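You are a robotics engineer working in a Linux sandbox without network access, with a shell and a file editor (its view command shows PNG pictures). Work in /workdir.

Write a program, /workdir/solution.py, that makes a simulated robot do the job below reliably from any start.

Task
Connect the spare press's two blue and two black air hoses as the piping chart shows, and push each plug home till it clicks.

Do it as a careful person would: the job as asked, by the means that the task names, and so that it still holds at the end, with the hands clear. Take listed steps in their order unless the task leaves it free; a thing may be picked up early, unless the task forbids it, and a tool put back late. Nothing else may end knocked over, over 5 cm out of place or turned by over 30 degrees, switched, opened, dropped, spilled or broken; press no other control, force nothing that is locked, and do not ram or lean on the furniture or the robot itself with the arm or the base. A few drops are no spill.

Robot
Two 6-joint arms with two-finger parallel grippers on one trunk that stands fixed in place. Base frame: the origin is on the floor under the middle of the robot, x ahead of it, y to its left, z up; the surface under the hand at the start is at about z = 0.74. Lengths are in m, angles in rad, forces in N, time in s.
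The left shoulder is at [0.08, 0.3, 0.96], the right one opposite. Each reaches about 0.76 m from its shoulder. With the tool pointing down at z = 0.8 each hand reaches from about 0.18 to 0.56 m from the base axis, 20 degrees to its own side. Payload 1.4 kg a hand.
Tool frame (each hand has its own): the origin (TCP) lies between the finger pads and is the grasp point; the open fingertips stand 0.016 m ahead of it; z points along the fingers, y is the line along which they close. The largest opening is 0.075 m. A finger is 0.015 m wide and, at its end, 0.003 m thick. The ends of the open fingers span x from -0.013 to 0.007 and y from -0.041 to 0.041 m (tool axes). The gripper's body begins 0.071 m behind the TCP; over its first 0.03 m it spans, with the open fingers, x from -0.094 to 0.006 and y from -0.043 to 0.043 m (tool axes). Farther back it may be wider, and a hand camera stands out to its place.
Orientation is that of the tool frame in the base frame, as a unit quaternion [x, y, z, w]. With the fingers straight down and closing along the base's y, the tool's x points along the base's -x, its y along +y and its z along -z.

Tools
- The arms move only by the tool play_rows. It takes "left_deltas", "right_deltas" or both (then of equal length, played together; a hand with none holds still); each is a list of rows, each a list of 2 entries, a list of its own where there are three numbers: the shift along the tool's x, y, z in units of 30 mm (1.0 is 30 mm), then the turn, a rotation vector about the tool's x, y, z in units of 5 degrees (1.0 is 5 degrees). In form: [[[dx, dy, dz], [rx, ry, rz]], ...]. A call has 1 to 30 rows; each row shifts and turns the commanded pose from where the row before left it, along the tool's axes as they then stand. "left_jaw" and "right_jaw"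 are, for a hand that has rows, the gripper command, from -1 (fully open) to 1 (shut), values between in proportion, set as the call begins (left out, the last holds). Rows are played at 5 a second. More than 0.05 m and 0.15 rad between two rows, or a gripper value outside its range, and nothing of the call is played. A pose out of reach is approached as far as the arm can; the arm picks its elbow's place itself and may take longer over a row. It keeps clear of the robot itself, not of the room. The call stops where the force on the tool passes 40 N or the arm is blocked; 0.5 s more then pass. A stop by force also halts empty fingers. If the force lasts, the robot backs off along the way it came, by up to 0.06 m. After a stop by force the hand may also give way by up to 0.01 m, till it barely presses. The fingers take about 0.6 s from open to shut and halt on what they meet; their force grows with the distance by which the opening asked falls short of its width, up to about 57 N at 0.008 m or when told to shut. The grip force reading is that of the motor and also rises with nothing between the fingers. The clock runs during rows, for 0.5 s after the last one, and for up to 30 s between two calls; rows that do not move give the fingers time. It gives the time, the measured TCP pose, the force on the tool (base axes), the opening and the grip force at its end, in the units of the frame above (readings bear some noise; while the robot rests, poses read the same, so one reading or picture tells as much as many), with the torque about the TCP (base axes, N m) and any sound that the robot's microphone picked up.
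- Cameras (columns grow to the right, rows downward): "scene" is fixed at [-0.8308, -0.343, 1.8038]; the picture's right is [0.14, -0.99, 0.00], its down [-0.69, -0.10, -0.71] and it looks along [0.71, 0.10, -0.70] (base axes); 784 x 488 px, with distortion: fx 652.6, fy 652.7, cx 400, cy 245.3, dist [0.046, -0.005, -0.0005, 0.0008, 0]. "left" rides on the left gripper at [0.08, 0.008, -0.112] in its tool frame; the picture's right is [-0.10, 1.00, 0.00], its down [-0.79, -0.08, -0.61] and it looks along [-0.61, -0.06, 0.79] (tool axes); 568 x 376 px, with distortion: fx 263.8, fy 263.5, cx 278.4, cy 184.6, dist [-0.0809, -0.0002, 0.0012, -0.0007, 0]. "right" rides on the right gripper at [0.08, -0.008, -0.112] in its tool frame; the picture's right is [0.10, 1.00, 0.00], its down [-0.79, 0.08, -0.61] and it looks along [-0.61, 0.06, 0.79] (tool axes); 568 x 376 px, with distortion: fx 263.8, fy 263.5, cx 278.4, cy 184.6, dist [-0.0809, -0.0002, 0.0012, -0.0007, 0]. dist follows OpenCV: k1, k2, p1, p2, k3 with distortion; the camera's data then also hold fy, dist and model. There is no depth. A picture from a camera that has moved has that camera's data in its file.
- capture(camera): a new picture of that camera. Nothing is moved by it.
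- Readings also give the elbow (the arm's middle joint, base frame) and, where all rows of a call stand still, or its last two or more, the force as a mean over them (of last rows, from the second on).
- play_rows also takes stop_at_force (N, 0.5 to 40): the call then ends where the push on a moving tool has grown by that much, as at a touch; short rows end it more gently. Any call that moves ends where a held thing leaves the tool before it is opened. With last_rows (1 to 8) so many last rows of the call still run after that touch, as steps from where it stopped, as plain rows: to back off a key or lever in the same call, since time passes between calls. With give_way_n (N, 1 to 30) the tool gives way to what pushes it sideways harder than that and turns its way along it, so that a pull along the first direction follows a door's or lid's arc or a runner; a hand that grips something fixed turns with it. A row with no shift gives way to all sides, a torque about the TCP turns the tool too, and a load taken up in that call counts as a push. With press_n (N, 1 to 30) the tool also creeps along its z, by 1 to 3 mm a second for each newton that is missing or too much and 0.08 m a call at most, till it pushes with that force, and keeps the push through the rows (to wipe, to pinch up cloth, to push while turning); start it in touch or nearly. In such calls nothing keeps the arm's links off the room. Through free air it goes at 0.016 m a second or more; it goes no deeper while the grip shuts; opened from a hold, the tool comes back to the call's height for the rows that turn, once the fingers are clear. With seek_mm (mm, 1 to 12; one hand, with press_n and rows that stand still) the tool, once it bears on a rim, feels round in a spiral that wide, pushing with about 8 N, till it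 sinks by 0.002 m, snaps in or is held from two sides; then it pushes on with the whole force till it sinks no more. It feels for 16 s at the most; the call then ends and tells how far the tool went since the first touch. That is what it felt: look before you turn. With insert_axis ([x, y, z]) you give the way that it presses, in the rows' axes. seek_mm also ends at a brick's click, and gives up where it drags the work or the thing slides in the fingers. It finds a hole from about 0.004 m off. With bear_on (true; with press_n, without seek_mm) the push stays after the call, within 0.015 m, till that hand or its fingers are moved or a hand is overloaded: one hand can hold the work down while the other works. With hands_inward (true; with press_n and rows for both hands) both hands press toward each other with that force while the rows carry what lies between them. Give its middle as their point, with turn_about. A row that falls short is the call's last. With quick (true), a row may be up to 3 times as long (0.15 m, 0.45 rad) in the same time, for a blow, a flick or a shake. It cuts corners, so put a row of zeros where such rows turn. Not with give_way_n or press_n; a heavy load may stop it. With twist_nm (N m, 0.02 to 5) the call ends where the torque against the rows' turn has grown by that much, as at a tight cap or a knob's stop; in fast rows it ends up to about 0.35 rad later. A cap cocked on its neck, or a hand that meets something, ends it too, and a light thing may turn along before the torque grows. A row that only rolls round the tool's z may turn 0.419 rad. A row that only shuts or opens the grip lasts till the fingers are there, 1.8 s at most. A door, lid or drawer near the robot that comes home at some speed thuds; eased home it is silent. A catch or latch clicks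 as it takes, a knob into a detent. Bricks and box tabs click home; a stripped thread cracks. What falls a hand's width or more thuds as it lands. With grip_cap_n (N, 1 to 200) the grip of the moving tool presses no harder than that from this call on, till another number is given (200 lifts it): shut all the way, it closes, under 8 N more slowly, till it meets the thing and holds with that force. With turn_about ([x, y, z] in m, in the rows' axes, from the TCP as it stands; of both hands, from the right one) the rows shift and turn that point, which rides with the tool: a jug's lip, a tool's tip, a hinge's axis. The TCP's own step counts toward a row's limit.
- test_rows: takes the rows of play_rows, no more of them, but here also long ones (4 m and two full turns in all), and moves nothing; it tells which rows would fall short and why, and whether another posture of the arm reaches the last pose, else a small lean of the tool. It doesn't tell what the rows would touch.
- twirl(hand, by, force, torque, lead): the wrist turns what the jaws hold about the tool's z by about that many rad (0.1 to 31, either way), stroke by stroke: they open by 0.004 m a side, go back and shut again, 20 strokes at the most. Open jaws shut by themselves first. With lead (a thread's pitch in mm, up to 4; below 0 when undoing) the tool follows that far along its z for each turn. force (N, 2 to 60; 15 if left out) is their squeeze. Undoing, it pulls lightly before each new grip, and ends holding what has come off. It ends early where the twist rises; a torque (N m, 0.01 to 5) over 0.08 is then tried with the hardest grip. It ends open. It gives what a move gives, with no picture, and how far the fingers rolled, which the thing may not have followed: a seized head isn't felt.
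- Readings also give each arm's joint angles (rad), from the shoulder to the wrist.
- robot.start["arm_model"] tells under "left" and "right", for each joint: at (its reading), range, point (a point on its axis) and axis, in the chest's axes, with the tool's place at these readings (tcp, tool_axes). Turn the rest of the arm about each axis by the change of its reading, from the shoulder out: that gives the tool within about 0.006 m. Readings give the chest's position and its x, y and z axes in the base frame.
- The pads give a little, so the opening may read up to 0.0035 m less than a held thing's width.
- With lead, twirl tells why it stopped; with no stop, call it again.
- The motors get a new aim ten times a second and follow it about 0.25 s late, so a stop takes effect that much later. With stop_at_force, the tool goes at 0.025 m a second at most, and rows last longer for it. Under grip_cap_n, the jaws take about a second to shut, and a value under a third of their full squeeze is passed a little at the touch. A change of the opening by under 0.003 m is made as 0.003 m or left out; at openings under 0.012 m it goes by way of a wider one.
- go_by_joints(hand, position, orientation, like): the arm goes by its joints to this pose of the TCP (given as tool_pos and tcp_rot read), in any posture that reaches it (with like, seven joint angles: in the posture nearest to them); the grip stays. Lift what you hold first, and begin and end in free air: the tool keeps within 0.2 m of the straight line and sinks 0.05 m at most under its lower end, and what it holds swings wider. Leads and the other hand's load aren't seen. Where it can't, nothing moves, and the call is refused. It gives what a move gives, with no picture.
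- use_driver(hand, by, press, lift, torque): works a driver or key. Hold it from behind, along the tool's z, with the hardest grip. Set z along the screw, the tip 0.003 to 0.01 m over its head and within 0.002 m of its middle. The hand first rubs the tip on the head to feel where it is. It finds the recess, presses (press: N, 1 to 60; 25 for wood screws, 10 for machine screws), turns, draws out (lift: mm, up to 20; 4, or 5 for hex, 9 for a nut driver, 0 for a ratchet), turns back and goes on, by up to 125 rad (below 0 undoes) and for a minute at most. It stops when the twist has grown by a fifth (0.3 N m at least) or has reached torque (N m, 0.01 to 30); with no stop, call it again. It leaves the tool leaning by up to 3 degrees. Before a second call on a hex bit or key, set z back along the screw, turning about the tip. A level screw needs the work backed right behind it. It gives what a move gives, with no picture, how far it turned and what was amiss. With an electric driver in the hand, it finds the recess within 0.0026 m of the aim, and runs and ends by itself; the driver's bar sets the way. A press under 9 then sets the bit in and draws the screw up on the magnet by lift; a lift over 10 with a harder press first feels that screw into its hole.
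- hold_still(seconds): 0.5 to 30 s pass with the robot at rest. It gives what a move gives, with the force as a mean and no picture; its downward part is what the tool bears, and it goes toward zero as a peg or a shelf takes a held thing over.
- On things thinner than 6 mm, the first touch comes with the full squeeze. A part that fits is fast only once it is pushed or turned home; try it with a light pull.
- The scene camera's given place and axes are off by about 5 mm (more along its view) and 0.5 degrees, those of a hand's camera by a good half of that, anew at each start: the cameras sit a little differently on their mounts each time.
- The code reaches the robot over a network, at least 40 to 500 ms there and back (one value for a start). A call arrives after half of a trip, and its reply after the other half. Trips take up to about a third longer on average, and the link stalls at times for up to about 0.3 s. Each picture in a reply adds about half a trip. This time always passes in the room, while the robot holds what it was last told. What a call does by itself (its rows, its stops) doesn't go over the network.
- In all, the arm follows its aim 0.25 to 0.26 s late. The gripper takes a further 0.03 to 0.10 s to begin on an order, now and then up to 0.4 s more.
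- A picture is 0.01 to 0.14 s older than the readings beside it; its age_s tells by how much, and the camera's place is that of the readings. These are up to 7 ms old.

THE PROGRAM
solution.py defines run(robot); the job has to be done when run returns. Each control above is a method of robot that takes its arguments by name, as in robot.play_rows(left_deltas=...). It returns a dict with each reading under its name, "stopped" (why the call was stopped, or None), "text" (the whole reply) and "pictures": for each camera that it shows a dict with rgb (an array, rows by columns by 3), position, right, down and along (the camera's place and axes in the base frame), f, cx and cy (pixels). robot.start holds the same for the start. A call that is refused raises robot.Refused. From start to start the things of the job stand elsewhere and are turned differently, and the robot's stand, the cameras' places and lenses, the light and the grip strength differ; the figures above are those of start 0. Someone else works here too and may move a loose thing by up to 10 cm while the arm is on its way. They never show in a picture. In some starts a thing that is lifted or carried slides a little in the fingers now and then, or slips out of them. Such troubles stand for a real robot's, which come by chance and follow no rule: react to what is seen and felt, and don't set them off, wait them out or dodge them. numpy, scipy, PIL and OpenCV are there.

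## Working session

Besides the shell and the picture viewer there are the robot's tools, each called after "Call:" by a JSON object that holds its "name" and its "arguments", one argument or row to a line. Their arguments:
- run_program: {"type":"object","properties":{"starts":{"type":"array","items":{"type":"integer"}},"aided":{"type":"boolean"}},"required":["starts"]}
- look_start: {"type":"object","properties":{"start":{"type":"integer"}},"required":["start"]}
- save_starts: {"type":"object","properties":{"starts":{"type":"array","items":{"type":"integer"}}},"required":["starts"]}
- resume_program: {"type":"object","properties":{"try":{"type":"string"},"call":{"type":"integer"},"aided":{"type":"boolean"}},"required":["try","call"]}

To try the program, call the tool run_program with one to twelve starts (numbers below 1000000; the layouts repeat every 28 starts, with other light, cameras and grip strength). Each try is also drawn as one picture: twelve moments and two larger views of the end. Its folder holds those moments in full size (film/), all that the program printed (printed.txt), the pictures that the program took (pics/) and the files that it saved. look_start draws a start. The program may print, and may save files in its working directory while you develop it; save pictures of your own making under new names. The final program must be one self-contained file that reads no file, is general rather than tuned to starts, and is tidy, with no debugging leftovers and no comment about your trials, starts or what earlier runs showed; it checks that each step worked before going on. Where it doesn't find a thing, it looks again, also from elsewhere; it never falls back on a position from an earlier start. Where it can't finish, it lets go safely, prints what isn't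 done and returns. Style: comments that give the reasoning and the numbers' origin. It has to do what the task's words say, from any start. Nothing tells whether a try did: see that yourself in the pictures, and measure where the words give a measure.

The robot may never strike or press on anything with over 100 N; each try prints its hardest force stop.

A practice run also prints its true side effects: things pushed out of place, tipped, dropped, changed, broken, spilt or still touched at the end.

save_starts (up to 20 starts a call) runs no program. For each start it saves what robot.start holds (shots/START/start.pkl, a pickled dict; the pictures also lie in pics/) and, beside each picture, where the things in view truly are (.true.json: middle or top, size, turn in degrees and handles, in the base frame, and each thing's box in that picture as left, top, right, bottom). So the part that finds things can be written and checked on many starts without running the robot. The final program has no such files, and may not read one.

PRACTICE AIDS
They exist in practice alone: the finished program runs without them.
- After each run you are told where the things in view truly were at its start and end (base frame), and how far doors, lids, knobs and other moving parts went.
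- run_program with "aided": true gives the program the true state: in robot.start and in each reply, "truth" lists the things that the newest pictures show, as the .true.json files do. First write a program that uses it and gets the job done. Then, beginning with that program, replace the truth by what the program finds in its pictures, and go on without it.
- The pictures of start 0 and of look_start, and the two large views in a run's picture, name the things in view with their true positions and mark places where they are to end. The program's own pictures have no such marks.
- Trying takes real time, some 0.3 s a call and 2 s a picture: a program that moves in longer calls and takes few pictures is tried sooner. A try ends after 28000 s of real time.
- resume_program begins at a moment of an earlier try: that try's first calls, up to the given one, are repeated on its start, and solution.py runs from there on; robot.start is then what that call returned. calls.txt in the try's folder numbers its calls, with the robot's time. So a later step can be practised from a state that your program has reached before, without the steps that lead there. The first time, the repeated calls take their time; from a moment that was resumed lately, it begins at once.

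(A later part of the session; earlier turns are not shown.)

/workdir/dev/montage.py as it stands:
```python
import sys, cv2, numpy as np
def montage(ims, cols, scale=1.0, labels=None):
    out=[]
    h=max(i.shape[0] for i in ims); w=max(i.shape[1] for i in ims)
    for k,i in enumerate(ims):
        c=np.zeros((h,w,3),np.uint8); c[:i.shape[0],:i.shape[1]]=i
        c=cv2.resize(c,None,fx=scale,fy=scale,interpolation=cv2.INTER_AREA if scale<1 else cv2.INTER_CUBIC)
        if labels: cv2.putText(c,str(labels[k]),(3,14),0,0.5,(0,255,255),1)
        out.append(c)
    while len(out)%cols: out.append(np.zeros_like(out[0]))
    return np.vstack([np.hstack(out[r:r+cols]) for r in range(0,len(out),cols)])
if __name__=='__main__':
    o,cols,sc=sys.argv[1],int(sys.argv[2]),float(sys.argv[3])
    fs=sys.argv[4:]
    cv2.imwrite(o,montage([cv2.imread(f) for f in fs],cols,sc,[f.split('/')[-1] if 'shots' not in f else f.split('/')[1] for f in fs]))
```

```bash
cd /workdir && cat src/70_job.py dev/hook.py dev/ed.py dev/build.sh
```

```text
# ---------------------------------------------------------------- the job

# The piping chart: each hose's colour, its port on a cylinder and its port on the valve.
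HOSES = (('black', 'LEFT B', '3'), ('black', 'RIGHT B', '4'), ('blue', 'LEFT A', '1'), ('blue', 'RIGHT A', '2'))
MOST_SHIFT = 0.04  # the press may be moved by 5 cm, and seating the plugs may add a little


def viewpoint(hand, place, height=0.96, turn=0.0, pitch=0.0):
    """A tool frame from which the camera has the place on the table above the fingers in its picture."""
    x, y = place[:2] - arm_base(hand)[:2]
    return from_polar(hand, np.array([np.clip(np.arctan2(y, x), -2.3, 2.3), np.clip(np.hypot(x, y) - 0.02, 0.24, 0.43),
                                      height, turn, pitch, 0.0]))


class Job:
    def __init__(self, robot):
        self.bench = Bench(robot)
        self.homes = {}  # for each colour, the end of the press at which its hoses lay at first
        self.moves = dict.fromkeys(PORT_U, 0)  # how often a plug has been laid ready for each port

    def calibrate_cameras(self):
        for arm in self.bench.arms.values():
            arm.mount, _ = fit_mount(arm.look(), arm.given_mount)

    def find_press(self):
        bench = self.bench
        for bearing in (None, -30, 40, 0, 75, -55):
            for hand, arm in bench.arms.items():
                if bearing is not None:
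                    bench.use(hand)
                    bench.travel(arm, from_polar(hand, np.array([bearing * DEG * SIDE[hand], 0.25, 0.99, 0, 0, 0])), 0.02)
                if bench.look(arm, search=True).view is not None:
                    bench.chart = bench.press
                    return
        raise Setback('the press is nowhere to be seen')

    def calibrate_arms(self):
        bench = self.bench
        for hand in sorted(SIDE, key=lambda hand: np.linalg.norm(bench.place[:2] - arm_base(hand)[:2])):
            if np.linalg.norm(bench.place[:2] - arm_base(hand)[:2]) < 0.62:
                arm = bench.use(hand)
                for u, height, turn, pitch in ((-0.1, 0.95, 0, 0), (0, 0.92, 30, 10), (0.1, 0.95, 0, 0), (0, 0.92, -30, 0)):
                    bench.travel(arm, viewpoint(hand, apply(bench.press, (u, -0.03, 0)), height, turn * DEG, pitch * DEG), 0.02)
                    bench.look(arm, search=True)

    def zone(self, us, vs):
        """Points that cover that part of the table, in the press's frame."""
        u, v = np.meshgrid(np.arange(min(us), max(us) + MM, 0.025), np.arange(min(vs), max(vs) + MM, 0.025))
        X = apply(self.bench.press, np.c_[u.ravel(), v.ravel(), np.full(u.size, LYING_Z - TABLE)])
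        return X[self.bench.room(X) > 0]

    def scan(self, X, enough=lambda: False, least=0.03):
        """Looks at the points from above, each time from where most of the rest shows."""
        bench, views = self.bench, []
        for hand, arm in bench.arms.items():
            poses = from_polar(hand, np.array([(SIDE[hand] * bearing * DEG, distance, 0.96, turn * DEG, 0, 0) for bearing in range(-60, 136, 15)
                                               for distance in (0.23, 0.3, 0.37, 0.44) for turn in (-60, 0, 60)]))
            for pose in poses[(bench.clearance(hand, poses, 0.02) > 0.04) & (poses[:, 1, 3] * SIDE[hand] > -0.05)]:
                camera = pose @ arm.mount
                # A plug has to show as a whole.
                shown = np.linalg.norm(X - camera[:3, 3], axis=1) < 0.45
                for d in patch((-20, 20), (-20, 20)):
                    shown &= bench.in_sight(arm.shot, X + d, camera)
                views.append((arm, pose, shown))
        rest = np.ones(len(X), bool)
        while not enough():
            arm, pose, shown = max(views, key=lambda view: (view[2] & rest).mean() / (1 + np.linalg.norm(view[0].pose[:3, 3] - view[1][:3, 3])))
            if (shown & rest).mean() <= least:
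                return
            bench.travel(bench.use(arm.hand), pose, 0.02)
            bench.look(arm)
            rest &= ~shown

    def choose(self, plugs, port, direct, anchor):
        """The best way to bring one of the plugs nearer to the port: a grip, and where to lay it, or None to seat it."""
        bench, options, grips = self.bench, [], []
        ways, side = seaters(bench, port) if direct else {}, np.sign(PORT_U[port])
        for plug in plugs:
            path, bend = bench.trace(plug)
            # Once this plug is seated, the other has to lie beyond the press's end, where the hand has room.
            # It does if the hose bends that way and is drawn in from there. Each move in vain makes that count less.
            u, v, _ = apply(inverse(bench.press), path[-1]) - mouth(port) + [0, LEG, 0]
            fuss = 0 if anchor else max(6 - 1.5 * self.moves[port], 0)
            inward, inside = fuss * (bend == side), fuss * rescale(np.arctan2(side * u, v), 35 * DEG, 10 * DEG)
            for grip, cost in grips_for(bench, plug):
                grips.append((cost + 0.5 * inward, grip, bend))
                if (grip.hand, grip.pitch) in ways and not grip.flip and not grip.roll:
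                    options.append((cost + ways[grip.hand, grip.pitch] + max(inward, inside), grip, None))
        if not options or min(option[0] for option in options) > REGRIP:
            best = {(grip.hand, grip.flip, bend): (cost, grip) for cost, grip, bend in sorted(grips, key=lambda item: -item[0])}
            spots = {bend: Spots(bench, bend, anchor) for _, _, bend in best}
            for (_, _, bend), (cost, grip) in best.items():
                spot, more = spots[bend].best(grip, port)
                options.append((cost + more, grip, spot))
        if not options or not np.isfinite(min(option[0] for option in options)):
            raise Setback('no plug can be taken')
        return min(options, key=lambda option: option[0])[1:]

    def bring(self, plugs, port, direct=False, anchor=None):
        """Moves one of the plugs toward the port, and with direct into it, if that suits. anchor holds its other end."""
        bench = self.bench
        grip, spot = self.choose(plugs, port, direct, anchor)
        handling, before = Handling(bench, grip), grip.plug.place
        try:
            handling.take()
            if spot is None:
                handling.seat(port)
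            else:
                self.moves[port] += direct
                handling.lay(spot, anchor is None)
        except Setback:
            bench.failed.append(grip)
            handling.give_up(anchor)
            raise
        X = self.zone((-0.56, 0.56), (-0.4, 0.16))
        after = apply(bench.press, mouth(port)) if spot is None else spot[:3, 3]
        self.stale = X[(np.linalg.norm(X - before, axis=1) < 0.17) | (np.linalg.norm(X - after, axis=1) < 0.3)]

    def room_wanted(self):
        """How far each end of the press should go back for the hand to fit between the ports and the platform."""
        bench, start = self.bench, self.bench.place
        ports = [port for port in PORT_U if port not in bench.plugged]
        best = -np.inf, None
        for left, right in sorted(np.ndindex(9, 9), key=lambda steps: sum(steps) + max(steps)):
            left, right = 0.006 * left, 0.006 * right
            moved = bench.chart @ frame(spin(2, (right - left) / 0.36), (0, (left + right) / 2, 0))
            if left + right > 2 * MOST_SHIFT:
                continue
            bench.place = np.r_[moved[:2, 3], heading_of(moved[:3, 0])]
            room = min(max(seat_room(bench, hand, port, SEAT_PITCHES[1]) for hand in SIDE) for port in ports)
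            best = max(best, (room, (left, right)))
            if room > 0.011:
                break
        bench.place = start
        return best[1]

    def shove(self, port, distance):
        """Slides one end of the press back, with the side of the shut fingers against that port's fitting."""
        bench, way, options = self.bench, self.bench.press[:3, 1], []
        for hand in SIDE:
            for facing in (1, -1):
                point = np.array([-3, 4.5 * facing, 6]) * MM
                for pitch in (0.0, 12 * DEG, -8 * DEG):
                    R = attitude(heading_of(facing * bench.press[:3, 0]), pitch)
                    line = frame(R, apply(bench.press, mouth(port)) - R @ point)
                    q = bench.arms[hand].angles(shifted(line, distance * way))
                    room = bench.clearance(hand, shifted(line, np.outer([-0.012], way)), SHUT)[0]
                    if room > 0.002 and joint_room(q) > 0:
                        aim = q + jacobian(hand, q, point).T @ way * 24 / STIFFNESS
                        options.append((min(room, 0.012) * 40 + min(joint_room(aim), 0.4) - abs(pitch), hand, line, point))
        if not options:
            raise Setback('the press cannot be reached')
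        _, hand, line, point = max(options, key=lambda option: option[0])
        arm, near = bench.use(hand), -0.009 * way
        bench.travel(arm, shifted(line, near + 0.06 * UP), SHUT)
        before = bench.press
        bench.look(arm)
        line = bench.press @ inverse(before) @ line
        arm.follow([shifted(line, near + z * UP) for z in (0.03, 0.012)], 0.012)
        arm.settle(shifted(line, near), 1.5 * MM)
        arm.follow([line], 0.012, free=False)
        for force in (4, 9, 13):
            arm.push(line, point, force * way)
        start = last = way @ apply(arm.pose, point)
        for _ in range(40):  # the force grows only while the press stands still
            arm.push(line, point, force * way)
            now = way @ apply(arm.pose, point)
            if now - start > distance + 0.3 * MM * (force - 13) or force > 26:
                break
            force, last = force + 0.9 * (now - last < 2.5 * MM), now
        arm.relax()
        arm.follow([shifted(arm.pose, -0.012 * way), shifted(arm.pose, -0.012 * way + 0.05 * UP)], 0.012, free=False)
        bench.doubt_press(0.02)
        bench.place = bench.place + np.r_[0.35 * way[:2], np.sign(PORT_U[port]) / 0.275] * max(now - start, 0)
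        self.look_at_press(arm, PORT_U[port] / 2)

    def look_at_press(self, arm, u=0.0):
        bench = self.bench
        for turn in (0, 30, -30):
            bench.travel(arm, viewpoint(arm.hand, apply(bench.press, (u, -0.03, 0)), 0.95, turn * DEG), 0.02)
            if bench.look(arm, search=True).view is not None:
                return
        raise Setback('the press is out of sight')

    def make_room(self):
        bench, wanted = self.bench, np.array(self.room_wanted())
        for _ in range(8):
            now = inverse(bench.chart) @ bench.press
            short = wanted - apply(now, [(-0.18, 0, 0), (0.18, 0, 0)])[:, 1]
            room = min(max(seat_room(bench, hand, port, SEAT_PITCHES[1]) for hand in SIDE) for port in PORT_U)
            spare = MOST_SHIFT - np.linalg.norm(now[:2, 3])
            if room > 0.009 or short.max() < 0.003 or spare < 0.002:
                return
            self.shove(('LEFT A', 'RIGHT A')[short.argmax()], min(short.max() + 0.004, 0.03, spare / 0.5))

    def across(self, plug):
        return apply(inverse(self.bench.press), plug.place)[0]

    def plugs_at(self, colour, side):
        """The loose plugs of that colour on that side of the press's middle."""
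        return [plug for plug in self.bench.loose if plug.colour == colour and side * self.across(plug) > 0]

    def separate(self, colour):
        """Works toward having one hose of the colour at each end of the press. Returns False if that is so.

        There is then no doubt which plugs belong together, and no hose has to be dragged past the ports.
        """
        ports = {np.sign(PORT_U[outer]): outer for kind, outer, _ in HOSES if kind == colour}
        if self.bench.plugged & set(ports.values()):
            return False
        home = self.homes.setdefault(colour, max(ports, key=lambda side: len(self.plugs_at(colour, side))))
        near, far = self.plugs_at(colour, home), self.plugs_at(colour, -home)
        gap, a, b = min(((np.linalg.norm(a.place - b.place), a, b) for a in near for b in far),
                        key=lambda pair: pair[0], default=(np.inf, None, None))
        if not far:
            self.bring(near, ports[-home])
        elif len(far) > 2:
            self.bring([b] if b else far, ports[home])
        elif len(near) > 2:
            self.bring(far + [a], ports[-home])
        elif gap < (0.2 if len(near + far) == 4 else 0.3) or min(abs(self.across(plug)) for plug in far) < 0.1:
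            if a and abs(self.across(a)) < abs(self.across(b)):
                self.bring([a], ports[home])
            else:
                self.bring(far, ports[-home])
        else:
            return False
        return True

    def step(self):
        """Does the next thing that is wanted. Returns False when nothing is."""
        bench = self.bench
        if any(self.separate(colour) for colour in COLOURS[::1 if bench.place[1] < 0 else -1]):
            return True
        # Black first, as its ports lie between the blue ones; the outer port first, so that the
        # other plug trails on the open table beyond the press's end.
        for colour, outer, inner in HOSES:
            if inner not in bench.plugged:
                anchor = outer if outer in bench.plugged else None
                self.bring(self.plugs_at(colour, np.sign(PORT_U[outer])), inner if anchor else outer, True, anchor)
                return True
        return False

    def run(self):
        bench = self.bench
        self.calibrate_cameras()
        self.find_press()
        self.calibrate_arms()
        self.make_room()
        self.stale = self.zone((-0.52, 0.52), (-0.36, 0.12))
        setbacks = 0
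        while setbacks < 6 and sum(self.moves.values()) < 12:
            try:
                self.scan(self.stale, least=0.015)
                if not self.step():
                    break
            except Setback as why:
                print(why)
                setbacks += 1
                self.stale = self.zone((-0.52, 0.52), (-0.36, 0.12))
        for arm in bench.arms.values():
            bench.park(arm)


# ================= development only
import pickle as _pk, traceback as _tb, time as _time, sys as _sys
np.set_printoptions(precision=4,suppress=True,linewidth=200)
LOG=[];NOW={'n':0,'truth':None};_OUT=open('log.txt','w')
def say(*a): print('[%d]'%NOW['n'],*[np.round(x,4) if isinstance(x,(float,np.floating)) else x for x in a],file=_OUT,flush=True)
class Tap:
    def __init__(s,r): s._r=r;s.start=r.start;s.Refused=r.Refused
    def __getattr__(s,k):
        f=getattr(s._r,k)
        def g(**a):
            r=f(**a);NOW['n']+=1
            if k=='capture': NOW['truth']=r.get('truth');NOW['pic']=r['pictures'][a['camera']]
            else:
                x=[l for l in r['text'].split('\n') if not l.startswith(('left_','right_','chest','time','stops so')) and 'allow a turn' not in l]
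                if x: say('   >',[l[:150] for l in x])
            return r
        return g
_look=Arm.look
def _logged(arm):
    sh=_look(arm);b=NOW['bench']
    LOG.append(dict(n=NOW['n'],hand=arm.hand,pic={k:v for k,v in NOW['pic'].items() if k!='rgb'},png=cv2.imencode('.png',NOW['pic']['rgb'])[1],pose=sh.pose,view=None,opening=sh.opening,mount=arm.mount,q=arm.q,error=arm.error,place=b.place,truth=NOW['truth'],tool=arm.pose,plugged=set(b.plugged),held=arm.held))
    return sh
Arm.look=_logged
def _wrap(cls,name,before=None,after=None):
    f=getattr(cls,name)
    def g(s,*a,**k):
        if before: before(s,*a,**k)
        r=f(s,*a,**k)
        if after: after(s,r,*a,**k)
        return r
    setattr(cls,name,g)
def _b(s,r,*a,**k): NOW['bench']=s
_wrap(Bench,'__init__',after=_b)
def _b(s,r,*a,**k): LOG[-1].update(pose=r.pose,view=r.view,place=s.place)
_wrap(Bench,'look',after=_b)
def _dir(t): y=(t['yaw']-90)*DEG;s=np.sin(t['tilt']*DEG);return np.array([np.cos(y)*s,np.sin(y)*s,-np.cos(t["tilt"]*DEG)])
def uvh(T): b=NOW['bench'];u,v,z=apply(inverse(b.press),T[:3,3])*1e3;return '(%d,%d,%d)'%(u,v,wrap(heading_of(T[:3,0])-b.place[2]-np.pi/2)/DEG)
def loose(): return ' '.join(p.colour[2]+uvh(p.pose)+'%.1f'%p.crowding for p in NOW['bench'].loose)
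def true_plug(c):
    T=[t for t in NOW['truth'] or [] if 'plug' in t['name']]
    return min(T,key=lambda t:np.linalg.norm(t['centre']-c)) if T else None
def true_press():
    T=[t for t in NOW['truth'] or [] if t['name']=='spare press']
    return frame(spin(2,T[0]['yaw']*DEG),[*T[0]['centre'][:2],.74]) if T else None
def _b(s,r,port):
    t=true_plug((s.arm.pose@s.arm.held)[:3,3]);P=true_press();x=''
    if t and P is not None: x=' true %s dir %s press %s'%(((apply(inverse(P),t['centre']+.02*_dir(t))-mouth(port))*1e3).round(1),(_dir(t)@P[:3,:3]/DEG)[::2].round(),(P[:2,3]*1e3).round())
    say('  tip',(r[0]*1e3).round(1),((inverse(r[1])@s.arm.pose@s.arm.held)[:3,0]/DEG)[::2].round(),'' if LOG[-1]['view'] is not None else 'NOVIEW',x)
_wrap(Handling,'depth',after=_b)
def _a(s): g=s.grip;say('take',g.plug.colour,uvh(g.plug.pose),g.hand,'flip',g.flip,'pitch %d roll %d'%(round(g.pitch/DEG),round(g.roll/DEG)),'crowd %.2f'%g.plug.crowding)
def _b(s,r):
    a=s.arm;t=true_plug((a.pose@a.held)[:3,3])
    say(' held',(a.held[:3,3]*1e3).round(1),'tilt %.1f'%(np.arcsin((a.pose@a.held)[2,0])/DEG),'true',t and (t['tilt']-90,t['centre'][2]),'w',a.opening,'bias',(s.bias[:3,3]*1e3).round(1),'faces',np.array(s.grip.plug.faces)*1e3,'crowd %.2f'%s.grip.plug.crowding)
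_wrap(Handling,'take',_a,_b)
_wrap(Handling,'lay',lambda s,spot,*a,**k:say('lay',uvh(spot),a))
_wrap(Handling,'seat',lambda s,port:say('seat',port))
_wrap(Handling,'touch_down',after=lambda s,r,goal:say('  touch',r,((s.arm.pose[:3,3]-goal[:3,3])*1e3).round(1)))
def _a(s): s._h=s.arm.held
def _b(s,r):
    if s._h is not s.arm.held: say('  SLID',(untwist(inverse(s._h)@s.arm.held)/np.repeat([DEG,MM],3)).round(1))
_wrap(Handling,'look',_a,_b)
def _b(s,r,line,point,force): NOW['F']=np.linalg.norm(force);r and say('  push',NOW['F'],r)
_wrap(Arm,'push',after=_b)
_wrap(Handling,'release',lambda s:say('  release, last F',NOW.get('F')))
_wrap(Job,'scan',after=lambda s,r,*a,**k:say('scan',loose()))
def save(): _pk.dump(LOG,open('log.pkl','wb'))
VERB=False
def _b(s,r,poses,*a,**k):
    if VERB: say('    follow',((s.pose[:3,3]-poses[-1][:3,3])*1e3).round(1),'dq',((s.q-s.joints(poses)[-1])*1e3).round(),'turn',((s.joints(poses)[-1]-s._q)*1e3).round(),'lag',(s.lag*1e3).round().ravel().astype(int))
def _a(s,*a,**k): s._q=s.q
_wrap(Arm,'follow',_a,_b)
def _b(s,r,port,d):
    b=s.bench;P=true_press();say('shoved',port,d,'F',NOW.get('F'),'moved',(untwist(inverse(b.chart)@b.press)/np.repeat([DEG,MM],3))[2:5].round(1),'err',None if P is None else ((b.press-P)[:2,3]*1e3).round(1),'room',[round(1e3*max(seat_room(b,h,p,SEAT_PITCHES[1]) for h in SIDE)) for p in PORT_U])
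_wrap(Job,'shove',after=_b)
_wrap(Job,'room_wanted',after=lambda s,r:say('room wanted',r))
_si=Setback.__init__
def _b(s,why): _si(s,why);say('SETBACK',why,[f.name for f in _tb.extract_stack()[-7:-1] if f.name!='g'],'openings',[a.opening for a in NOW['bench'].arms.values()])
Setback.__init__=_b
def _b(s,r,plugs,port,*a): say('choose',port,a,'of',len(plugs),'bend',s.bench.trace(r[0].plug)[1])
_wrap(Job,'choose',after=_b)
def _b(s,r,line,way): a=s.arm;t=apply(a.held,(TIP,0,0));say('  fed',((apply(a.pose,t)-apply(line,t))@s.bench.press[:3,:3]*1e3).round(1))
_wrap(Handling,'feed',after=_b)
def run(robot):
    robot=Tap(robot);j=Job(robot);t0=_time.process_time()
    try: j.run()
    except Exception: _tb.print_exc(file=_sys.stdout,limit=-3)
    print('plugged',sorted(j.bench.plugged),'cpu %d'%(_time.process_time()-t0));save()
def sub(f,a,b):
    f='/workdir/src/'+f if '/' not in f else f
    s=open(f).read();assert s.count(a)==1,(f,a,s.count(a));open(f,'w').write(s.replace(a,b))
def cut(f,a,b,new):
    f='/workdir/src/'+f if '/' not in f else f
    s=open(f).read();i=s.index(a);j=s.index(b,i) if b else len(s);open(f,'w').write(s[:i]+new+s[j:])
cd /workdir; cat src/*.py dev/hook.py $1 > solution.py; python3 -m pyflakes solution.py 2>/dev/null | grep -v redefinition | head; python3 -c "compile(open('solution.py').read(),'s','exec')"
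```

```bash
cd /workdir && cat dev/lib.py dev/last.py dev/maps.py; ls runs | tail -20; ls shots | head -60 | tr '\n' ' '
```

```text
# loads all parts of the program into one namespace for offline work
import glob,pickle,sys,json,time
sys.path.insert(0,'/workdir/dev')
for _f in sorted(glob.glob('/workdir/src/*.py')): exec(compile(open(_f).read(),_f,'exec'))
from montage import montage
np.set_printoptions(precision=4,suppress=True,linewidth=200)
def start(s): return pickle.load(open(f'/workdir/shots/{s}/start.pkl','rb'))
def truth(s):
    out=[]
    for c in ('scene','left','right'):
        for t in json.load(open(f'/workdir/shots/{s}/pics/000_{c}.true.json'))['things']:
            if not any(t['name']==o['name'] and t['centre']==o['centre'] for o in out): out.append(t)
    return out
def find(tr,name): return [t for t in tr if t['name']==name]
def pressT(t): return frame(spin(2,t['yaw']*DEG),[t['centre'][0],t['centre'][1],.74])
def plugdir(t): y=(t['yaw']-90)*DEG;s=np.sin(t['tilt']*DEG);return np.array([np.cos(y)*s,np.sin(y)*s,-np.cos(t["tilt"]*DEG)])
def readT(r,h): return frame(Rotation.from_quat(r[h+'_tcp_rot']).as_matrix(),r[h+'_tool_pos'])
def camT(p): return frame(np.array([p['right'],p['down'],p['along']]).T,p['position'])
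def dots(im,uv,s,col=(0,0,255),r=10):
    for u in (np.asarray(uv).reshape(-1,2)+.5)*s-.5:
        if np.isfinite(u).all() and np.abs(u).max()<1e4: cv2.circle(im,tuple((u*8).round().astype(int)),r,col,-1,cv2.LINE_AA,3)
    return im
def big(rgb,s,g=.8): return cv2.resize((255*(rgb[:,:,::-1]/255.)**g).astype(np.uint8),None,fx=s,fy=s,interpolation=cv2.INTER_CUBIC)
def log(run):
    L=pickle.load(open(glob.glob(f'/workdir/runs/{run}/log.pkl')[0],'rb'))
    for e in L:
        for k in ('pose','mount'): e[k][:3,:3]=Rotation.from_matrix(e[k][:3,:3]).as_matrix()
    return L
def shot_of(e,pose=None):
    sh=Shot(dict(e['pic'],rgb=cv2.imdecode(e['png'],1)),e['pose'] if pose is None else pose,e['opening']);sh.mask_hand(e['mount']);sh.view=e['view'];sh.maps=materials(sh);return sh

def draw_ground(b,tr=None,sc=1,crop=True):
    g=b.ground;im=np.dstack([g['blue']*255+g['seen']*40,g['table']*110+g['seen']*40+g['blue']*120,g['black']*200+g['seen']*40]).clip(0,255).astype(np.uint8)
    def poly(X,c): cv2.polylines(im,[np.c_[cells_of(X)][:,::-1].astype(np.int32)],True,c,1)
    for lo,hi in PRESS_BOXES[:1]: poly(apply(b.press,[(lo[0],lo[1],0),(hi[0],lo[1],0),(hi[0],hi[1],0),(lo[0],hi[1],0)]),(255,255,255))
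    lo,hi=PLATFORM;poly(np.array([(lo[0],lo[1],0),(hi[0],lo[1],0),(hi[0],hi[1],0),(lo[0],hi[1],0)]),(0,255,255))
    for p in b.loose: poly(apply(p.pose,patch((-20,),(-6,6)).tolist()+[(.025,0,0)]),(255,255,255))
    if not crop: return im
    return cv2.resize(im[::-1,::-1][50:-80,60:-60],None,fx=sc,fy=sc,interpolation=cv2.INTER_AREA)
class FakeRobot:
    def __init__(s,n): s.start=start(n)
# last.py [c] RUN:n,n,a-b ...: montage of the pictures logged at those calls
exec(open('dev/lib.py').read())
args=sys.argv[1:];crop=args[0]=='c';args=args[crop:];ims=[];names=[]
for arg in args:
  run,ns=arg.split(':');L=log(run);idx=[]
  for t in ns.split(','):
    if '-' in t: a,b=map(int,t.split('-'));idx+=[i for i,e in enumerate(L) if a<=e['n']<=b]
    else: idx.append(max(i for i,e in enumerate(L) if e['n']<=int(t)))
  for i in idx:
    e=L[i];sh=Shot(dict(e['pic'],rgb=cv2.imdecode(e['png'],1)),e['pose'],e['opening']);s=2 if crop else 1;im=big(sh.rgb,s)
    if e.get('held') is not None:
        P=inverse(e['held'])@e['mount'];dots(im,sh.project(plug_edges(P[:3,3],'blue').point,P),s,r=6)
    ims.append(im[160:460,420:700] if crop else im);names.append('%s [%d]'%(run[-7:],e['n']))
cv2.imwrite('/tmp/a.png',montage(ims,4 if crop else 3,1 if crop else .72,names))
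# maps.py RUN:n,n,... ...: ground maps as they stood after those calls
exec(open('dev/lib.py').read())
ims=[];names=[]
for arg in sys.argv[1:]:
  run,ns=arg.split(':');L=log(run);b=Bench(FakeRobot(0))
  idx=[max(i for i,e in enumerate(L) if e['n']<=n) for n in eval('['+ns+']')]
  for i,e in enumerate(L[:max(idx)+1]):
    if e['place'] is None or e.get('held') is not None: continue
    b.place=e['place'];b.plugged=e['plugged']
    if any(0<=k-i<16 for k in idx): b.note_table(shot_of(e))
    if i in idx:
        im=draw_ground(b,crop=False)
        for p in b.loose:
            path,bend=b.trace(p);c=(255,0,255) if bend>0 else (0,255,255)
            for x in np.c_[cells_of(path[24::3])]: cv2.circle(im,(int(x[1]),int(x[0])),1,c,-1)
            x=cells_of(apply(p.pose,(.035,0,0)));cv2.circle(im,(int(x[1]),int(x[0])),2,c,-1)
        u,v=np.meshgrid(np.arange(-.66,.66,.0025),np.arange(.24,-.42,-.0025))
        ims.append(im[cells_of(apply(b.press,np.dstack([u,v,0*u])))]);names.append('%s [%d]'%(run,e['n']))
cv2.imwrite('/tmp/a.png',montage(ims,2,1.1,names))
016_start2
017_start0
017_start13
017_start2
018_start0
018_start10
018_start13
018_start14
018_start2
019_start32
019_start39
019_start46
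019_start55
020_start2
021_start2
022_start2
023_start2
024_start0
024_start13
024_start2
0 1 10 11 12 13 14 15 16 17 18 19 2 20 21 22 23 24 25 26 27 3 4 5 6 7 8 9 
```

```bash
cd /workdir && grep -v "touch True" runs/024_start0/log.txt | cut -c1-200 | head -90
```

```text
[13] room wanted (0.0, 0.006)
[38] shoved RIGHT A 0.0193 F 19.3 moved [ 1.5  3.4 13.9] err [0.2 2.2] room [13, 13, 13, 13, 13, 13, 13, 13]
[57] scan u(272,-375,136)0.4 u(302,-404,140)0.5 a(-355,80,-15)0.3 a(-316,66,-17)0.2 a(-266,-75,-9)0.0 a(-308,-71,-2)0.0 u(216,-238,149)0.2 u(254,-254,157)0.0
[57] choose LEFT A (False, None) of 4 bend 1
[57] take blue (216,-238,149) right flip 1 pitch -10 roll 0 crowd 0.20
[62] SETBACK the plug is not where it was ['<genexpr>', 'separate', 'bring', 'take', 'sight'] openings [0.0202, 0.0299]
[63]   release, last F 19.3
[89] scan u(216,-238,149)0.1 u(272,-377,136)0.4 u(255,-255,160)0.0 u(303,-406,140)0.5 a(-352,81,-15)0.3 a(-314,66,-17)0.1 a(-305,-68,-2)0.0 a(-263,-71,-9)0.0
[89] choose LEFT A (False, None) of 4 bend 1
[89] take blue (272,-377,136) right flip 1 pitch -10 roll 0 crowd 0.39
[104]  held [ 2.8 -0.4 12. ] tilt 13.2 true (5, 0.788) w 0.0121 bias [0.9 0.1 1.2] faces [ 15. -15.] crowd 0.05
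[104] lay (-280,-39,-15) (True,)
[113]   release, last F 19.3
[133] scan u(-316,-67,-15)1.1 a(-294,-54,1)1.2 u(219,-238,153)0.0 u(258,-254,158)0.0 a(-330,-47,-6)0.8 a(-356,84,-13)0.5 a(-318,68,-15)0.5 u(-279,-58,-28)1.6
[133] choose RIGHT B (False, None) of 4 bend -1
[133] take black (-356,84,-13) right flip 0 pitch 18 roll 10 crowd 0.53
[165]  held [-3.5 -0.  13.8] tilt -0.2 true (0, 0.775) w 0.0121 bias [-0.4 -0.   0.4] faces [ 15. -15.] crowd 0.00
[165] lay (360,39,0) (True,)
[173]   release, last F 19.3
[189] scan u(220,-229,147)0.3 u(265,-252,153)0.1 u(-218,-81,-30)0.0 u(-316,-67,-15)1.2 a(-288,-51,0)0.0 a(-326,-42,1)1.0 a(351,35,-9)0.0 a(470,-34,-49)0.0
[189] choose LEFT B (True, None) of 2 bend 1
[189] take black (-288,-51,0) right flip 0 pitch 12 roll 0 crowd 0.01
[206]  held [-6.8 -0.2 11.6] tilt 3.9 true (5, 0.783) w 0.0121 bias [-0.2 -0.   0.3] faces [ 15. -15.] crowd 0.00
[206] seat LEFT B
[209]   tip [  1.  -13.8  50.8] [ 0. -1.]   true [  1.7 -16.6  51.2] dir [1. 1.] press [ 341. -395.]
[211]   tip [ -0.9 -11.6  24.4] [-0.  0.]   true [ -0.4 -12.3  25.6] dir [2. 2.] press [ 341. -395.]
[213]   tip [  1.6 -13.2   0.3] [0. 0.]   true [  1.9 -14.4   1.6] dir [2. 2.] press [ 341. -395.]
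[217]   tip [-1.2 -4.3  0.7] [-0.  0.]   true [-1.1 -5.6  1.6] dir [1. 2.] press [ 341. -395.]
[221]   tip [-0.9 -3.9 -0. ] [0. 0.]   true [-0.2 -5.1  1.6] dir [1. 2.] press [ 341. -395.]
[225]   tip [ 0.6 -2.9  0.2] [-0. -0.]   true [ 1.1 -3.2  1.6] dir [1. 2.] press [ 341. -395.]
[229]   fed [ 0.7  1.5 -0.6]
[231]   tip [ 0.1  2.4 -0.2] [-0. -0.]   true [0.5 1.3 1.2] dir [0. 1.] press [ 341. -395.]
[234]   tip [ 0.1  4.  -0.2] [-0.  0.]   true [0.5 3.5 1.2] dir [0. 1.] press [ 341. -395.]
[239]    > ['heard: snap']
[240]   tip [ 0.3 11.3  0.4] [0. 1.]   true [ 0.  11.1  1.2] dir [1. 1.] press [ 341. -395.]
[240]   release, last F 19.7
[253] scan u(221,-230,147)0.3 u(266,-252,153)0.1 a(350,36,-9)0.0 a(470,-33,-49)0.0 u(-271,-82,-7)0.3 u(-219,-92,-17)0.2 a(-313,-79,33)0.1
[253] choose 3 (True, 'LEFT B') of 1 bend -1
[253] take black (-313,-79,33) right flip 0 pitch 12 roll 0 crowd 0.09
[268]  held [-6.5  0.1 11.9] tilt -0.1 true (2, 0.78) w 0.0121 bias [ 0.4 -0.  -0.3] faces [ 15. -15.] crowd 0.00
[268] seat 3
[272]    > ["right hand out of reach, approached as far as the arm can: row 13 (row 13: the arm would meet the robot's body; short by 0.003 m and 0.0 rad)"]
[272] SETBACK the arm fell short ['bring', 'seat', 'travel', 'follow'] openings [0.0202, 0.0121]
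[274] lay (-360,-160,59) (False,)
[280]   release, last F 19.7
[301] scan a(351,40,-9)0.1 u(-213,-154,27)0.5 u(-198,-139,36)0.6 a(472,-28,-51)0.0 u(207,-232,134)0.3 u(254,-252,145)0.0 a(-348,-153,63)0.0
[301] choose 3 (True, 'LEFT B') of 1 bend -1
[301] take black (-348,-153,63) right flip 0 pitch 12 roll 0 crowd 0.03
[328]  held [-9.2  0.1 12.2] tilt -4.7 true (-3, 0.783) w 0.0123 bias [ 0.9  0.1 -0.7] faces [ 15. -15.] crowd 0.00
[328] seat 3
[332]    > ["right hand out of reach, approached as far as the arm can: row 12 (row 12: the arm would meet the robot's body; short by 0.004 m and 0.0 rad)"]
[332] SETBACK the arm fell short ['bring', 'seat', 'travel', 'follow'] openings [0.0202, 0.0123]
[334] lay (-360,-159,59) (False,)
[340]   release, last F 19.7
[361] scan a(354,40,-9)0.0 u(-223,-148,57)1.1 u(209,-231,134)0.3 u(254,-253,143)0.1 a(473,-28,-53)0.2 u(-220,-134,72)0.2 a(-330,-149,59)0.0
[361] choose 3 (True, 'LEFT B') of 1 bend -1
[361] take black (-330,-149,59) right flip 0 pitch 12 roll 0 crowd 0.00
[376]  held [-6.  -0.1 11.6] tilt -6.6 true (-6, 0.785) w 0.0123 bias [ 0.8  0.  -0.6] faces [ 15. -15.] crowd 0.00
[376] seat 3
[380]    > ["right hand out of reach, approached as far as the arm can: row 13 (row 13: the arm would meet the robot's body; short by 0.008 m and 0.0 rad)"]
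[380] SETBACK the arm fell short ['bring', 'seat', 'travel', 'follow'] openings [0.0202, 0.0123]
[382] lay (-360,-160,59) (False,)
[389]   release, last F 19.7
[410] scan a(355,40,-9)0.0 u(208,-232,134)0.2 u(254,-253,145)0.0 a(472,-30,-49)0.2 u(-211,-128,98)1.1 a(-310,-154,55)0.0
[410] choose 3 (True, 'LEFT B') of 1 bend -1
[410] take black (-310,-154,55) right flip 0 pitch 12 roll 0 crowd 0.00
[426]  held [-6.8  0.4 11.8] tilt -8.1 true (-8, 0.785) w 0.0121 bias [ 1.7  0.  -1.2] faces [ 15. -15.] crowd 0.00
[426] seat 3
[430]    > ["right hand out of reach, approached as far as the arm can: row 13 (row 13: the arm would meet the robot's body; short by 0.012 m and 0.0 rad)"]
[430] SETBACK the arm fell short ['bring', 'seat', 'travel', 'follow'] openings [0.0202, 0.0121]
[432] lay (-360,-159,59) (False,)
[439]   release, last F 19.7
[460] scan a(353,40,-11)0.0 u(-216,-137,108)1.1 a(474,-29,-49)0.0 u(210,-230,134)0.4 u(254,-252,145)0.0 u(-212,-127,102)1.1 a(-305,-155,57)0.0
[460] choose 3 (True, 'LEFT B') of 1 bend -1
[460] take black (-305,-155,57) right flip 0 pitch 6 roll 0 crowd 0.00
[476]  held [-8.6  0.2 10.3] tilt -10.3 true (-8, 0.786) w 0.0123 bias [ 0.   0.1 -0. ] faces [ 15. -15.] crowd 0.00
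[476] seat 3
[480]    > ["right hand out of reach, approached as far as the arm can: row 14 (row 14: the arm would meet the robot's body; short by 0.013 m and 0.0 rad)"]
[480] SETBACK the arm fell short ['bring', 'seat', 'travel', 'follow'] openings [0.0202, 0.0123]
[482] lay (-360,-159,59) (False,)
[489]   release, last F 19.7
```

```bash
cd /workdir && grep -v "touch True" runs/024_start13/log.txt | cut -c1-200 | head -70; cat dev/montage.py; ls dev
```

```text
[14] room wanted (0.048, 0.03)
[42] shoved LEFT A 0.03 F 19.3 moved [-8.   1.6 17.7] err [0.4 1. ] room [13, 13, -5, -8, -17, -1, 13, 13]
[67] shoved RIGHT A 0.03 F 19.3 moved [ 0.1  2.6 36.3] err [-5.3  1.1] room [13, 13, 6, -5, 10, 13, 13, 13]
[91] shoved LEFT A 0.0072 F 19.3 moved [-2.8  5.  44.5] err [-0.7  2. ] room [13, 13, 13, 1, 13, 13, 13, 13]
[109] scan a(-389,-57,2)0.2 a(-282,-67,-4)0.0 a(-348,-55,-1)0.0 a(-240,-71,-10)0.2 u(348,-289,-179)0.3 u(305,-290,167)0.5 u(323,-76,-149)0.1 u(285,-96,-147)0.1
[109] choose RIGHT B (False, None) of 4 bend -1
[109] take black (-282,-67,-4) left flip 0 pitch 12 roll 0 crowd 0.00
[125]  held [-3.2 -0.1 12.3] tilt 1.3 true (1, 0.785) w 0.0122 bias [-1.3  0.1  1.4] faces [ 15. -15.] crowd 0.00
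[125] lay (400,0,-15) (True,)
[137]   release, last F 19.3
[153] scan u(303,-289,169)0.1 u(348,-290,175)0.2 a(-390,-55,6)0.4 a(-349,-54,4)0.3 u(281,-104,-160)0.5 u(321,-78,-147)0.3 a(396,-15,-1)0.2 a(297,-86,64)0.6
[153] choose LEFT A (False, None) of 4 bend 1
[153] take blue (303,-289,169) left flip 0 pitch 12 roll 0 crowd 0.15
[169]  held [-8.   0.  10.7] tilt 5.6 true (4, 0.785) w 0.0123 bias [-1.1  0.   1.2] faces [ 15. -15.] crowd 0.00
[169] lay (-280,-79,0) (True,)
[177]   release, last F 19.3
[198] scan u(-408,-254,94)1.2 a(386,-13,0)0.2 u(280,-100,-162)0.3 a(301,-80,60)1.0 u(321,-78,-155)1.4 u(-287,-77,17)0.0 a(-351,-57,-10)0.0 a(-391,-59,-3)0.0
[198] choose LEFT B (True, None) of 2 bend 1
[198] take black (-351,-57,-10) left flip 0 pitch 12 roll 0 crowd 0.00
[212]  held [-3.5 -0.1 12.3] tilt 4.5 true (5, 0.782) w 0.0124 bias [-0.9  0.1  1. ] faces [ 15. -15.] crowd 0.00
[212] seat LEFT B
[215]   tip [ 0.6 -9.8 46.2] [ 1. -0.]   true [  0.9 -13.7  47.9] dir [ 1. -0.] press [280. 474.]
[217]   tip [ -0.2 -10.4  24.6] [-0.  0.]   true [ -0.9 -13.8  26.2] dir [0. 1.] press [280. 474.]
[219]   tip [  1.6 -13.9  -0.6] [ 0. -0.]   true [  1.1 -16.5   1.2] dir [1. 1.] press [280. 474.]
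[222]   tip [ 1.  -5.5  0.1] [-0. -0.]   true [ 1.2 -8.7  2.2] dir [1. 1.] press [280. 474.]
[226]   tip [ 0.5 -4.7 -0.1] [ 0. -0.]   true [ 0.5 -8.1  1.9] dir [ 1. -0.] press [280. 474.]
[231]   fed [ 1.5  2.9 -1.2]
[233]   tip [-0.2  3.2 -0.8] [-0. -1.]   true [-0.5  0.4  0.6] dir [ 0. -1.] press [280. 474.]
[236]   tip [-0.2  6.1 -0.7] [ 0. -0.]   true [-0.7  3.2  0.6] dir [ 0. -1.] press [280. 474.]
[238]    > ['stopped in row 2 (left hand): the arm was blocked; the commanded pose is now the measured one']
[238]   push 17.0 stopped in row 2 (left hand): the arm was blocked; the commanded pose is now the measured one
[239]    > ['stopped in row 13 (left hand): the arm was blocked; the commanded pose is now the measured one']
[239]   push 17.9 stopped in row 13 (left hand): the arm was blocked; the commanded pose is now the measured one
[240]    > ['stopped in row 13 (left hand): the arm was blocked; the commanded pose is now the measured one']
[240]   push 18.8 stopped in row 13 (left hand): the arm was blocked; the commanded pose is now the measured one
[241]    > ['heard: snap', 'stopped in row 14 (left hand): the arm was blocked; the commanded pose is now the measured one']
[241]   push 19.7 stopped in row 14 (left hand): the arm was blocked; the commanded pose is now the measured one
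[242]   tip [-0.3 11.8 -0.2] [-1.  2.]   true [-0.4  9.2  0.9] dir [-1. -0.] press [282. 477.]
[242]   release, last F 19.7
[256] scan u(-282,-87,16)0.1 u(-401,-267,95)0.5 a(-280,-149,52)1.1 u(286,-99,-153)0.3 a(393,-14,1)0.4 u(325,-73,-144)1.1 a(307,-81,61)1.0 u(202,87,69)1.5
[256] choose LEFT A (False, None) of 3 bend 1
[256] take blue (-282,-87,16) left flip 0 pitch 12 roll 0 crowd 0.14
[274]  held [-2.9 -0.1 12. ] tilt 3.8 true (5, 0.78) w 0.0124 bias [-0.3  0.   0.3] faces [ 15. -15.] crowd 0.00
[274] lay (-439,-39,45) (True,)
[283]   release, last F 19.7
[295] scan u(286,-99,-153)0.3 a(393,-14,1)0.4 u(326,-73,-144)1.1 a(307,-81,61)1.0 u(202,87,69)1.5 u(-433,-48,63)0.0 u(-363,-268,140)0.2 a(-274,-116,37)0.0
[295] choose LEFT A (False, None) of 3 bend 1
[295] take blue (-433,-48,63) left flip 0 pitch 12 roll 0 crowd 0.05
[322]  held [-3.5  0.4  9.9] tilt 2.4 true (5, 0.783) w 0.0122 bias [-1.1  0.1  1.2] faces [ 15. -15.] crowd 0.00
[322] lay (-399,40,29) (True,)
[332]   release, last F 19.7
[344] scan u(286,-99,-153)0.3 a(394,-14,1)0.4 u(326,-73,-144)1.1 a(307,-82,61)1.0 u(203,87,69)1.5 a(-282,-143,54)0.5 u(-328,-232,142)0.2 u(-399,33,46)0.0
[344] choose LEFT A (False, None) of 3 bend 1
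[344] take blue (-399,33,46) left flip 0 pitch 12 roll 0 crowd 0.03
[373]  held [-2.6  0.2 10.6] tilt 2.5 true (4, 0.779) w 0.0122 bias [-1.1  0.1  1.2] faces [ 15. -15.] crowd 0.07
[373] lay (-360,-120,30) (True,)
[379]   release, last F 19.7
[394] scan u(286,-99,-153)0.3 a(394,-14,1)0.4 u(326,-73,-144)1.1 a(307,-82,61)1.0 u(202,86,69)1.5 a(-282,-143,54)0.5 a(-302,-231,84)0.0 u(-403,-299,99)0.4 u(-359,-126,42)0.2
[394] choose LEFT A (False, None) of 3 bend 1
[394] take blue (-359,-126,42) left flip 0 pitch 12 roll 0 crowd 0.15
[408]  held [-3.1  0.  12. ] tilt 5.4 true (6, 0.784) w 0.0124 bias [ 0.3 -0.  -0.4] faces [ 15. -15.] crowd 0.00
[408] lay (-359,39,30) (True,)
[416]   release, last F 19.7
[428] scan u(286,-99,-153)0.3 a(394,-14,1)0.4 u(326,-73,-144)1.1 a(307,-82,61)1.0 u(203,87,69)1.5 a(-297,-232,84)0.4 u(-378,-186,116)0.1 u(-355,36,35)0.0
[428] choose LEFT A (False, None) of 3 bend 1
[428] take blue (-355,36,35) left flip 0 pitch 12 roll 0 crowd 0.02
[447]  held [-5.3 -0.  11.2] tilt 2.9 true (5, 0.776) w 0.0124 bias [-0.3  0.   0.3] faces [ 15. -15.] crowd 0.00
[447] lay (-400,-40,45) (True,)
[455]   release, last F 19.7
[467] scan u(286,-99,-153)0.3 a(393,-14,1)0.4 u(326,-73,-144)1.1 a(307,-81,61)1.0 u(202,87,69)1.5 u(-395,-37,54)0.1 u(-390,-214,118)0.1 a(-298,-230,84)0.0
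import sys, cv2, numpy as np
def montage(ims, cols, scale=1.0, labels=None):
    out=[]
    h=max(i.shape[0] for i in ims); w=max(i.shape[1] for i in ims)
    for k,i in enumerate(ims):
        c=np.zeros((h,w,3),np.uint8); c[:i.shape[0],:i.shape[1]]=i
        c=cv2.resize(c,None,fx=scale,fy=scale,interpolation=cv2.INTER_AREA if scale<1 else cv2.INTER_CUBIC)
        if labels: cv2.putText(c,str(labels[k]),(3,14),0,0.5,(0,255,255),1)
        out.append(c)
    while len(out)%cols: out.append(np.zeros_like(out[0]))
    return np.vstack([np.hstack(out[r:r+cols]) for r in range(0,len(out),cols)])
if __name__=='__main__':
    o,cols,sc=sys.argv[1],int(sys.argv[2]),float(sys.argv[3])
    fs=sys.argv[4:]
    cv2.imwrite(o,montage([cv2.imread(f) for f in fs],cols,sc,[f.split('/')[-1] if 'shots' not in f else f.split('/')[1] for f in fs]))
ba.pkl
ba2.pkl
build.sh
cam.py
e1.py
e10.py
e11.py
e12.py
e13.py
e2.py
e3.py
e4.py
e5.py
e6.py
e7.py
e8.py
e9.py
ed.py
explib.py
hook.py
kin0.py
last.py
lay2.py
layouts.py
lib.py
lib2.py
m.png
maps.py
montage.py
p1.py
p10.py
p11.py
p12.py
p13.py
p14.py
p15.py
p2.py
p3.py
p4.py
p5.py
p6.py
p7.py
p8.py
p9.py
pm.py
stops.pkl
t1.py
t10.py
t11.py
t12.py
t13.py
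t2.py
t3.py
t4.py
t5.py
t6.py
t7.py
t8.py
t9.py
v1.py
v2.py
v3.py
v4.py
v5.py
v6.py
v7.py
v8.py
x1.py
x2.py
z.png
```

```bash
cd /workdir && ls runs/024_start0; sed -n 268,276p runs/024_start0/calls.txt | cut -c1-400; grep -l "robot's body" runs/*/log.txt runs/*/printed.txt; cat dev/p9.py | head -30
```

```text
calls.txt
film
film.png
log.pkl
log.txt
pics
printed.txt
solution.py
268 531.5 s capture
269 533.4 s play_rows
270 540.0 s play_rows
271 541.2 s play_rows
272 544.7 s play_rows
273 545.7 s go_by_joints
274 546.7 s play_rows
275 549.7 s play_rows
276 555.5 s play_rows
runs/024_start0/log.txt
runs/003_start2/printed.txt
runs/007_start2/printed.txt
runs/011_start2/printed.txt
runs/015_start13/printed.txt
exec(open('dev/lib.py').read())
ims=[]
for run in ('019_start32','019_start39','019_start46','019_start55'):
    b=Bench(FakeRobot(0));t0=time.time()
    for e in log(run)[:13]:
        if e['place'] is None: continue
        b.place=e['place'];b.note_table(shot_of(e))
    print(run,time.time()-t0,[(p.colour[2],round(p.score,2),round(p.crowding,2)) for p in b.loose])
    ims.append(draw_ground(b,sc=.75))
cv2.imwrite('/tmp/a.png',montage(ims,2))
```

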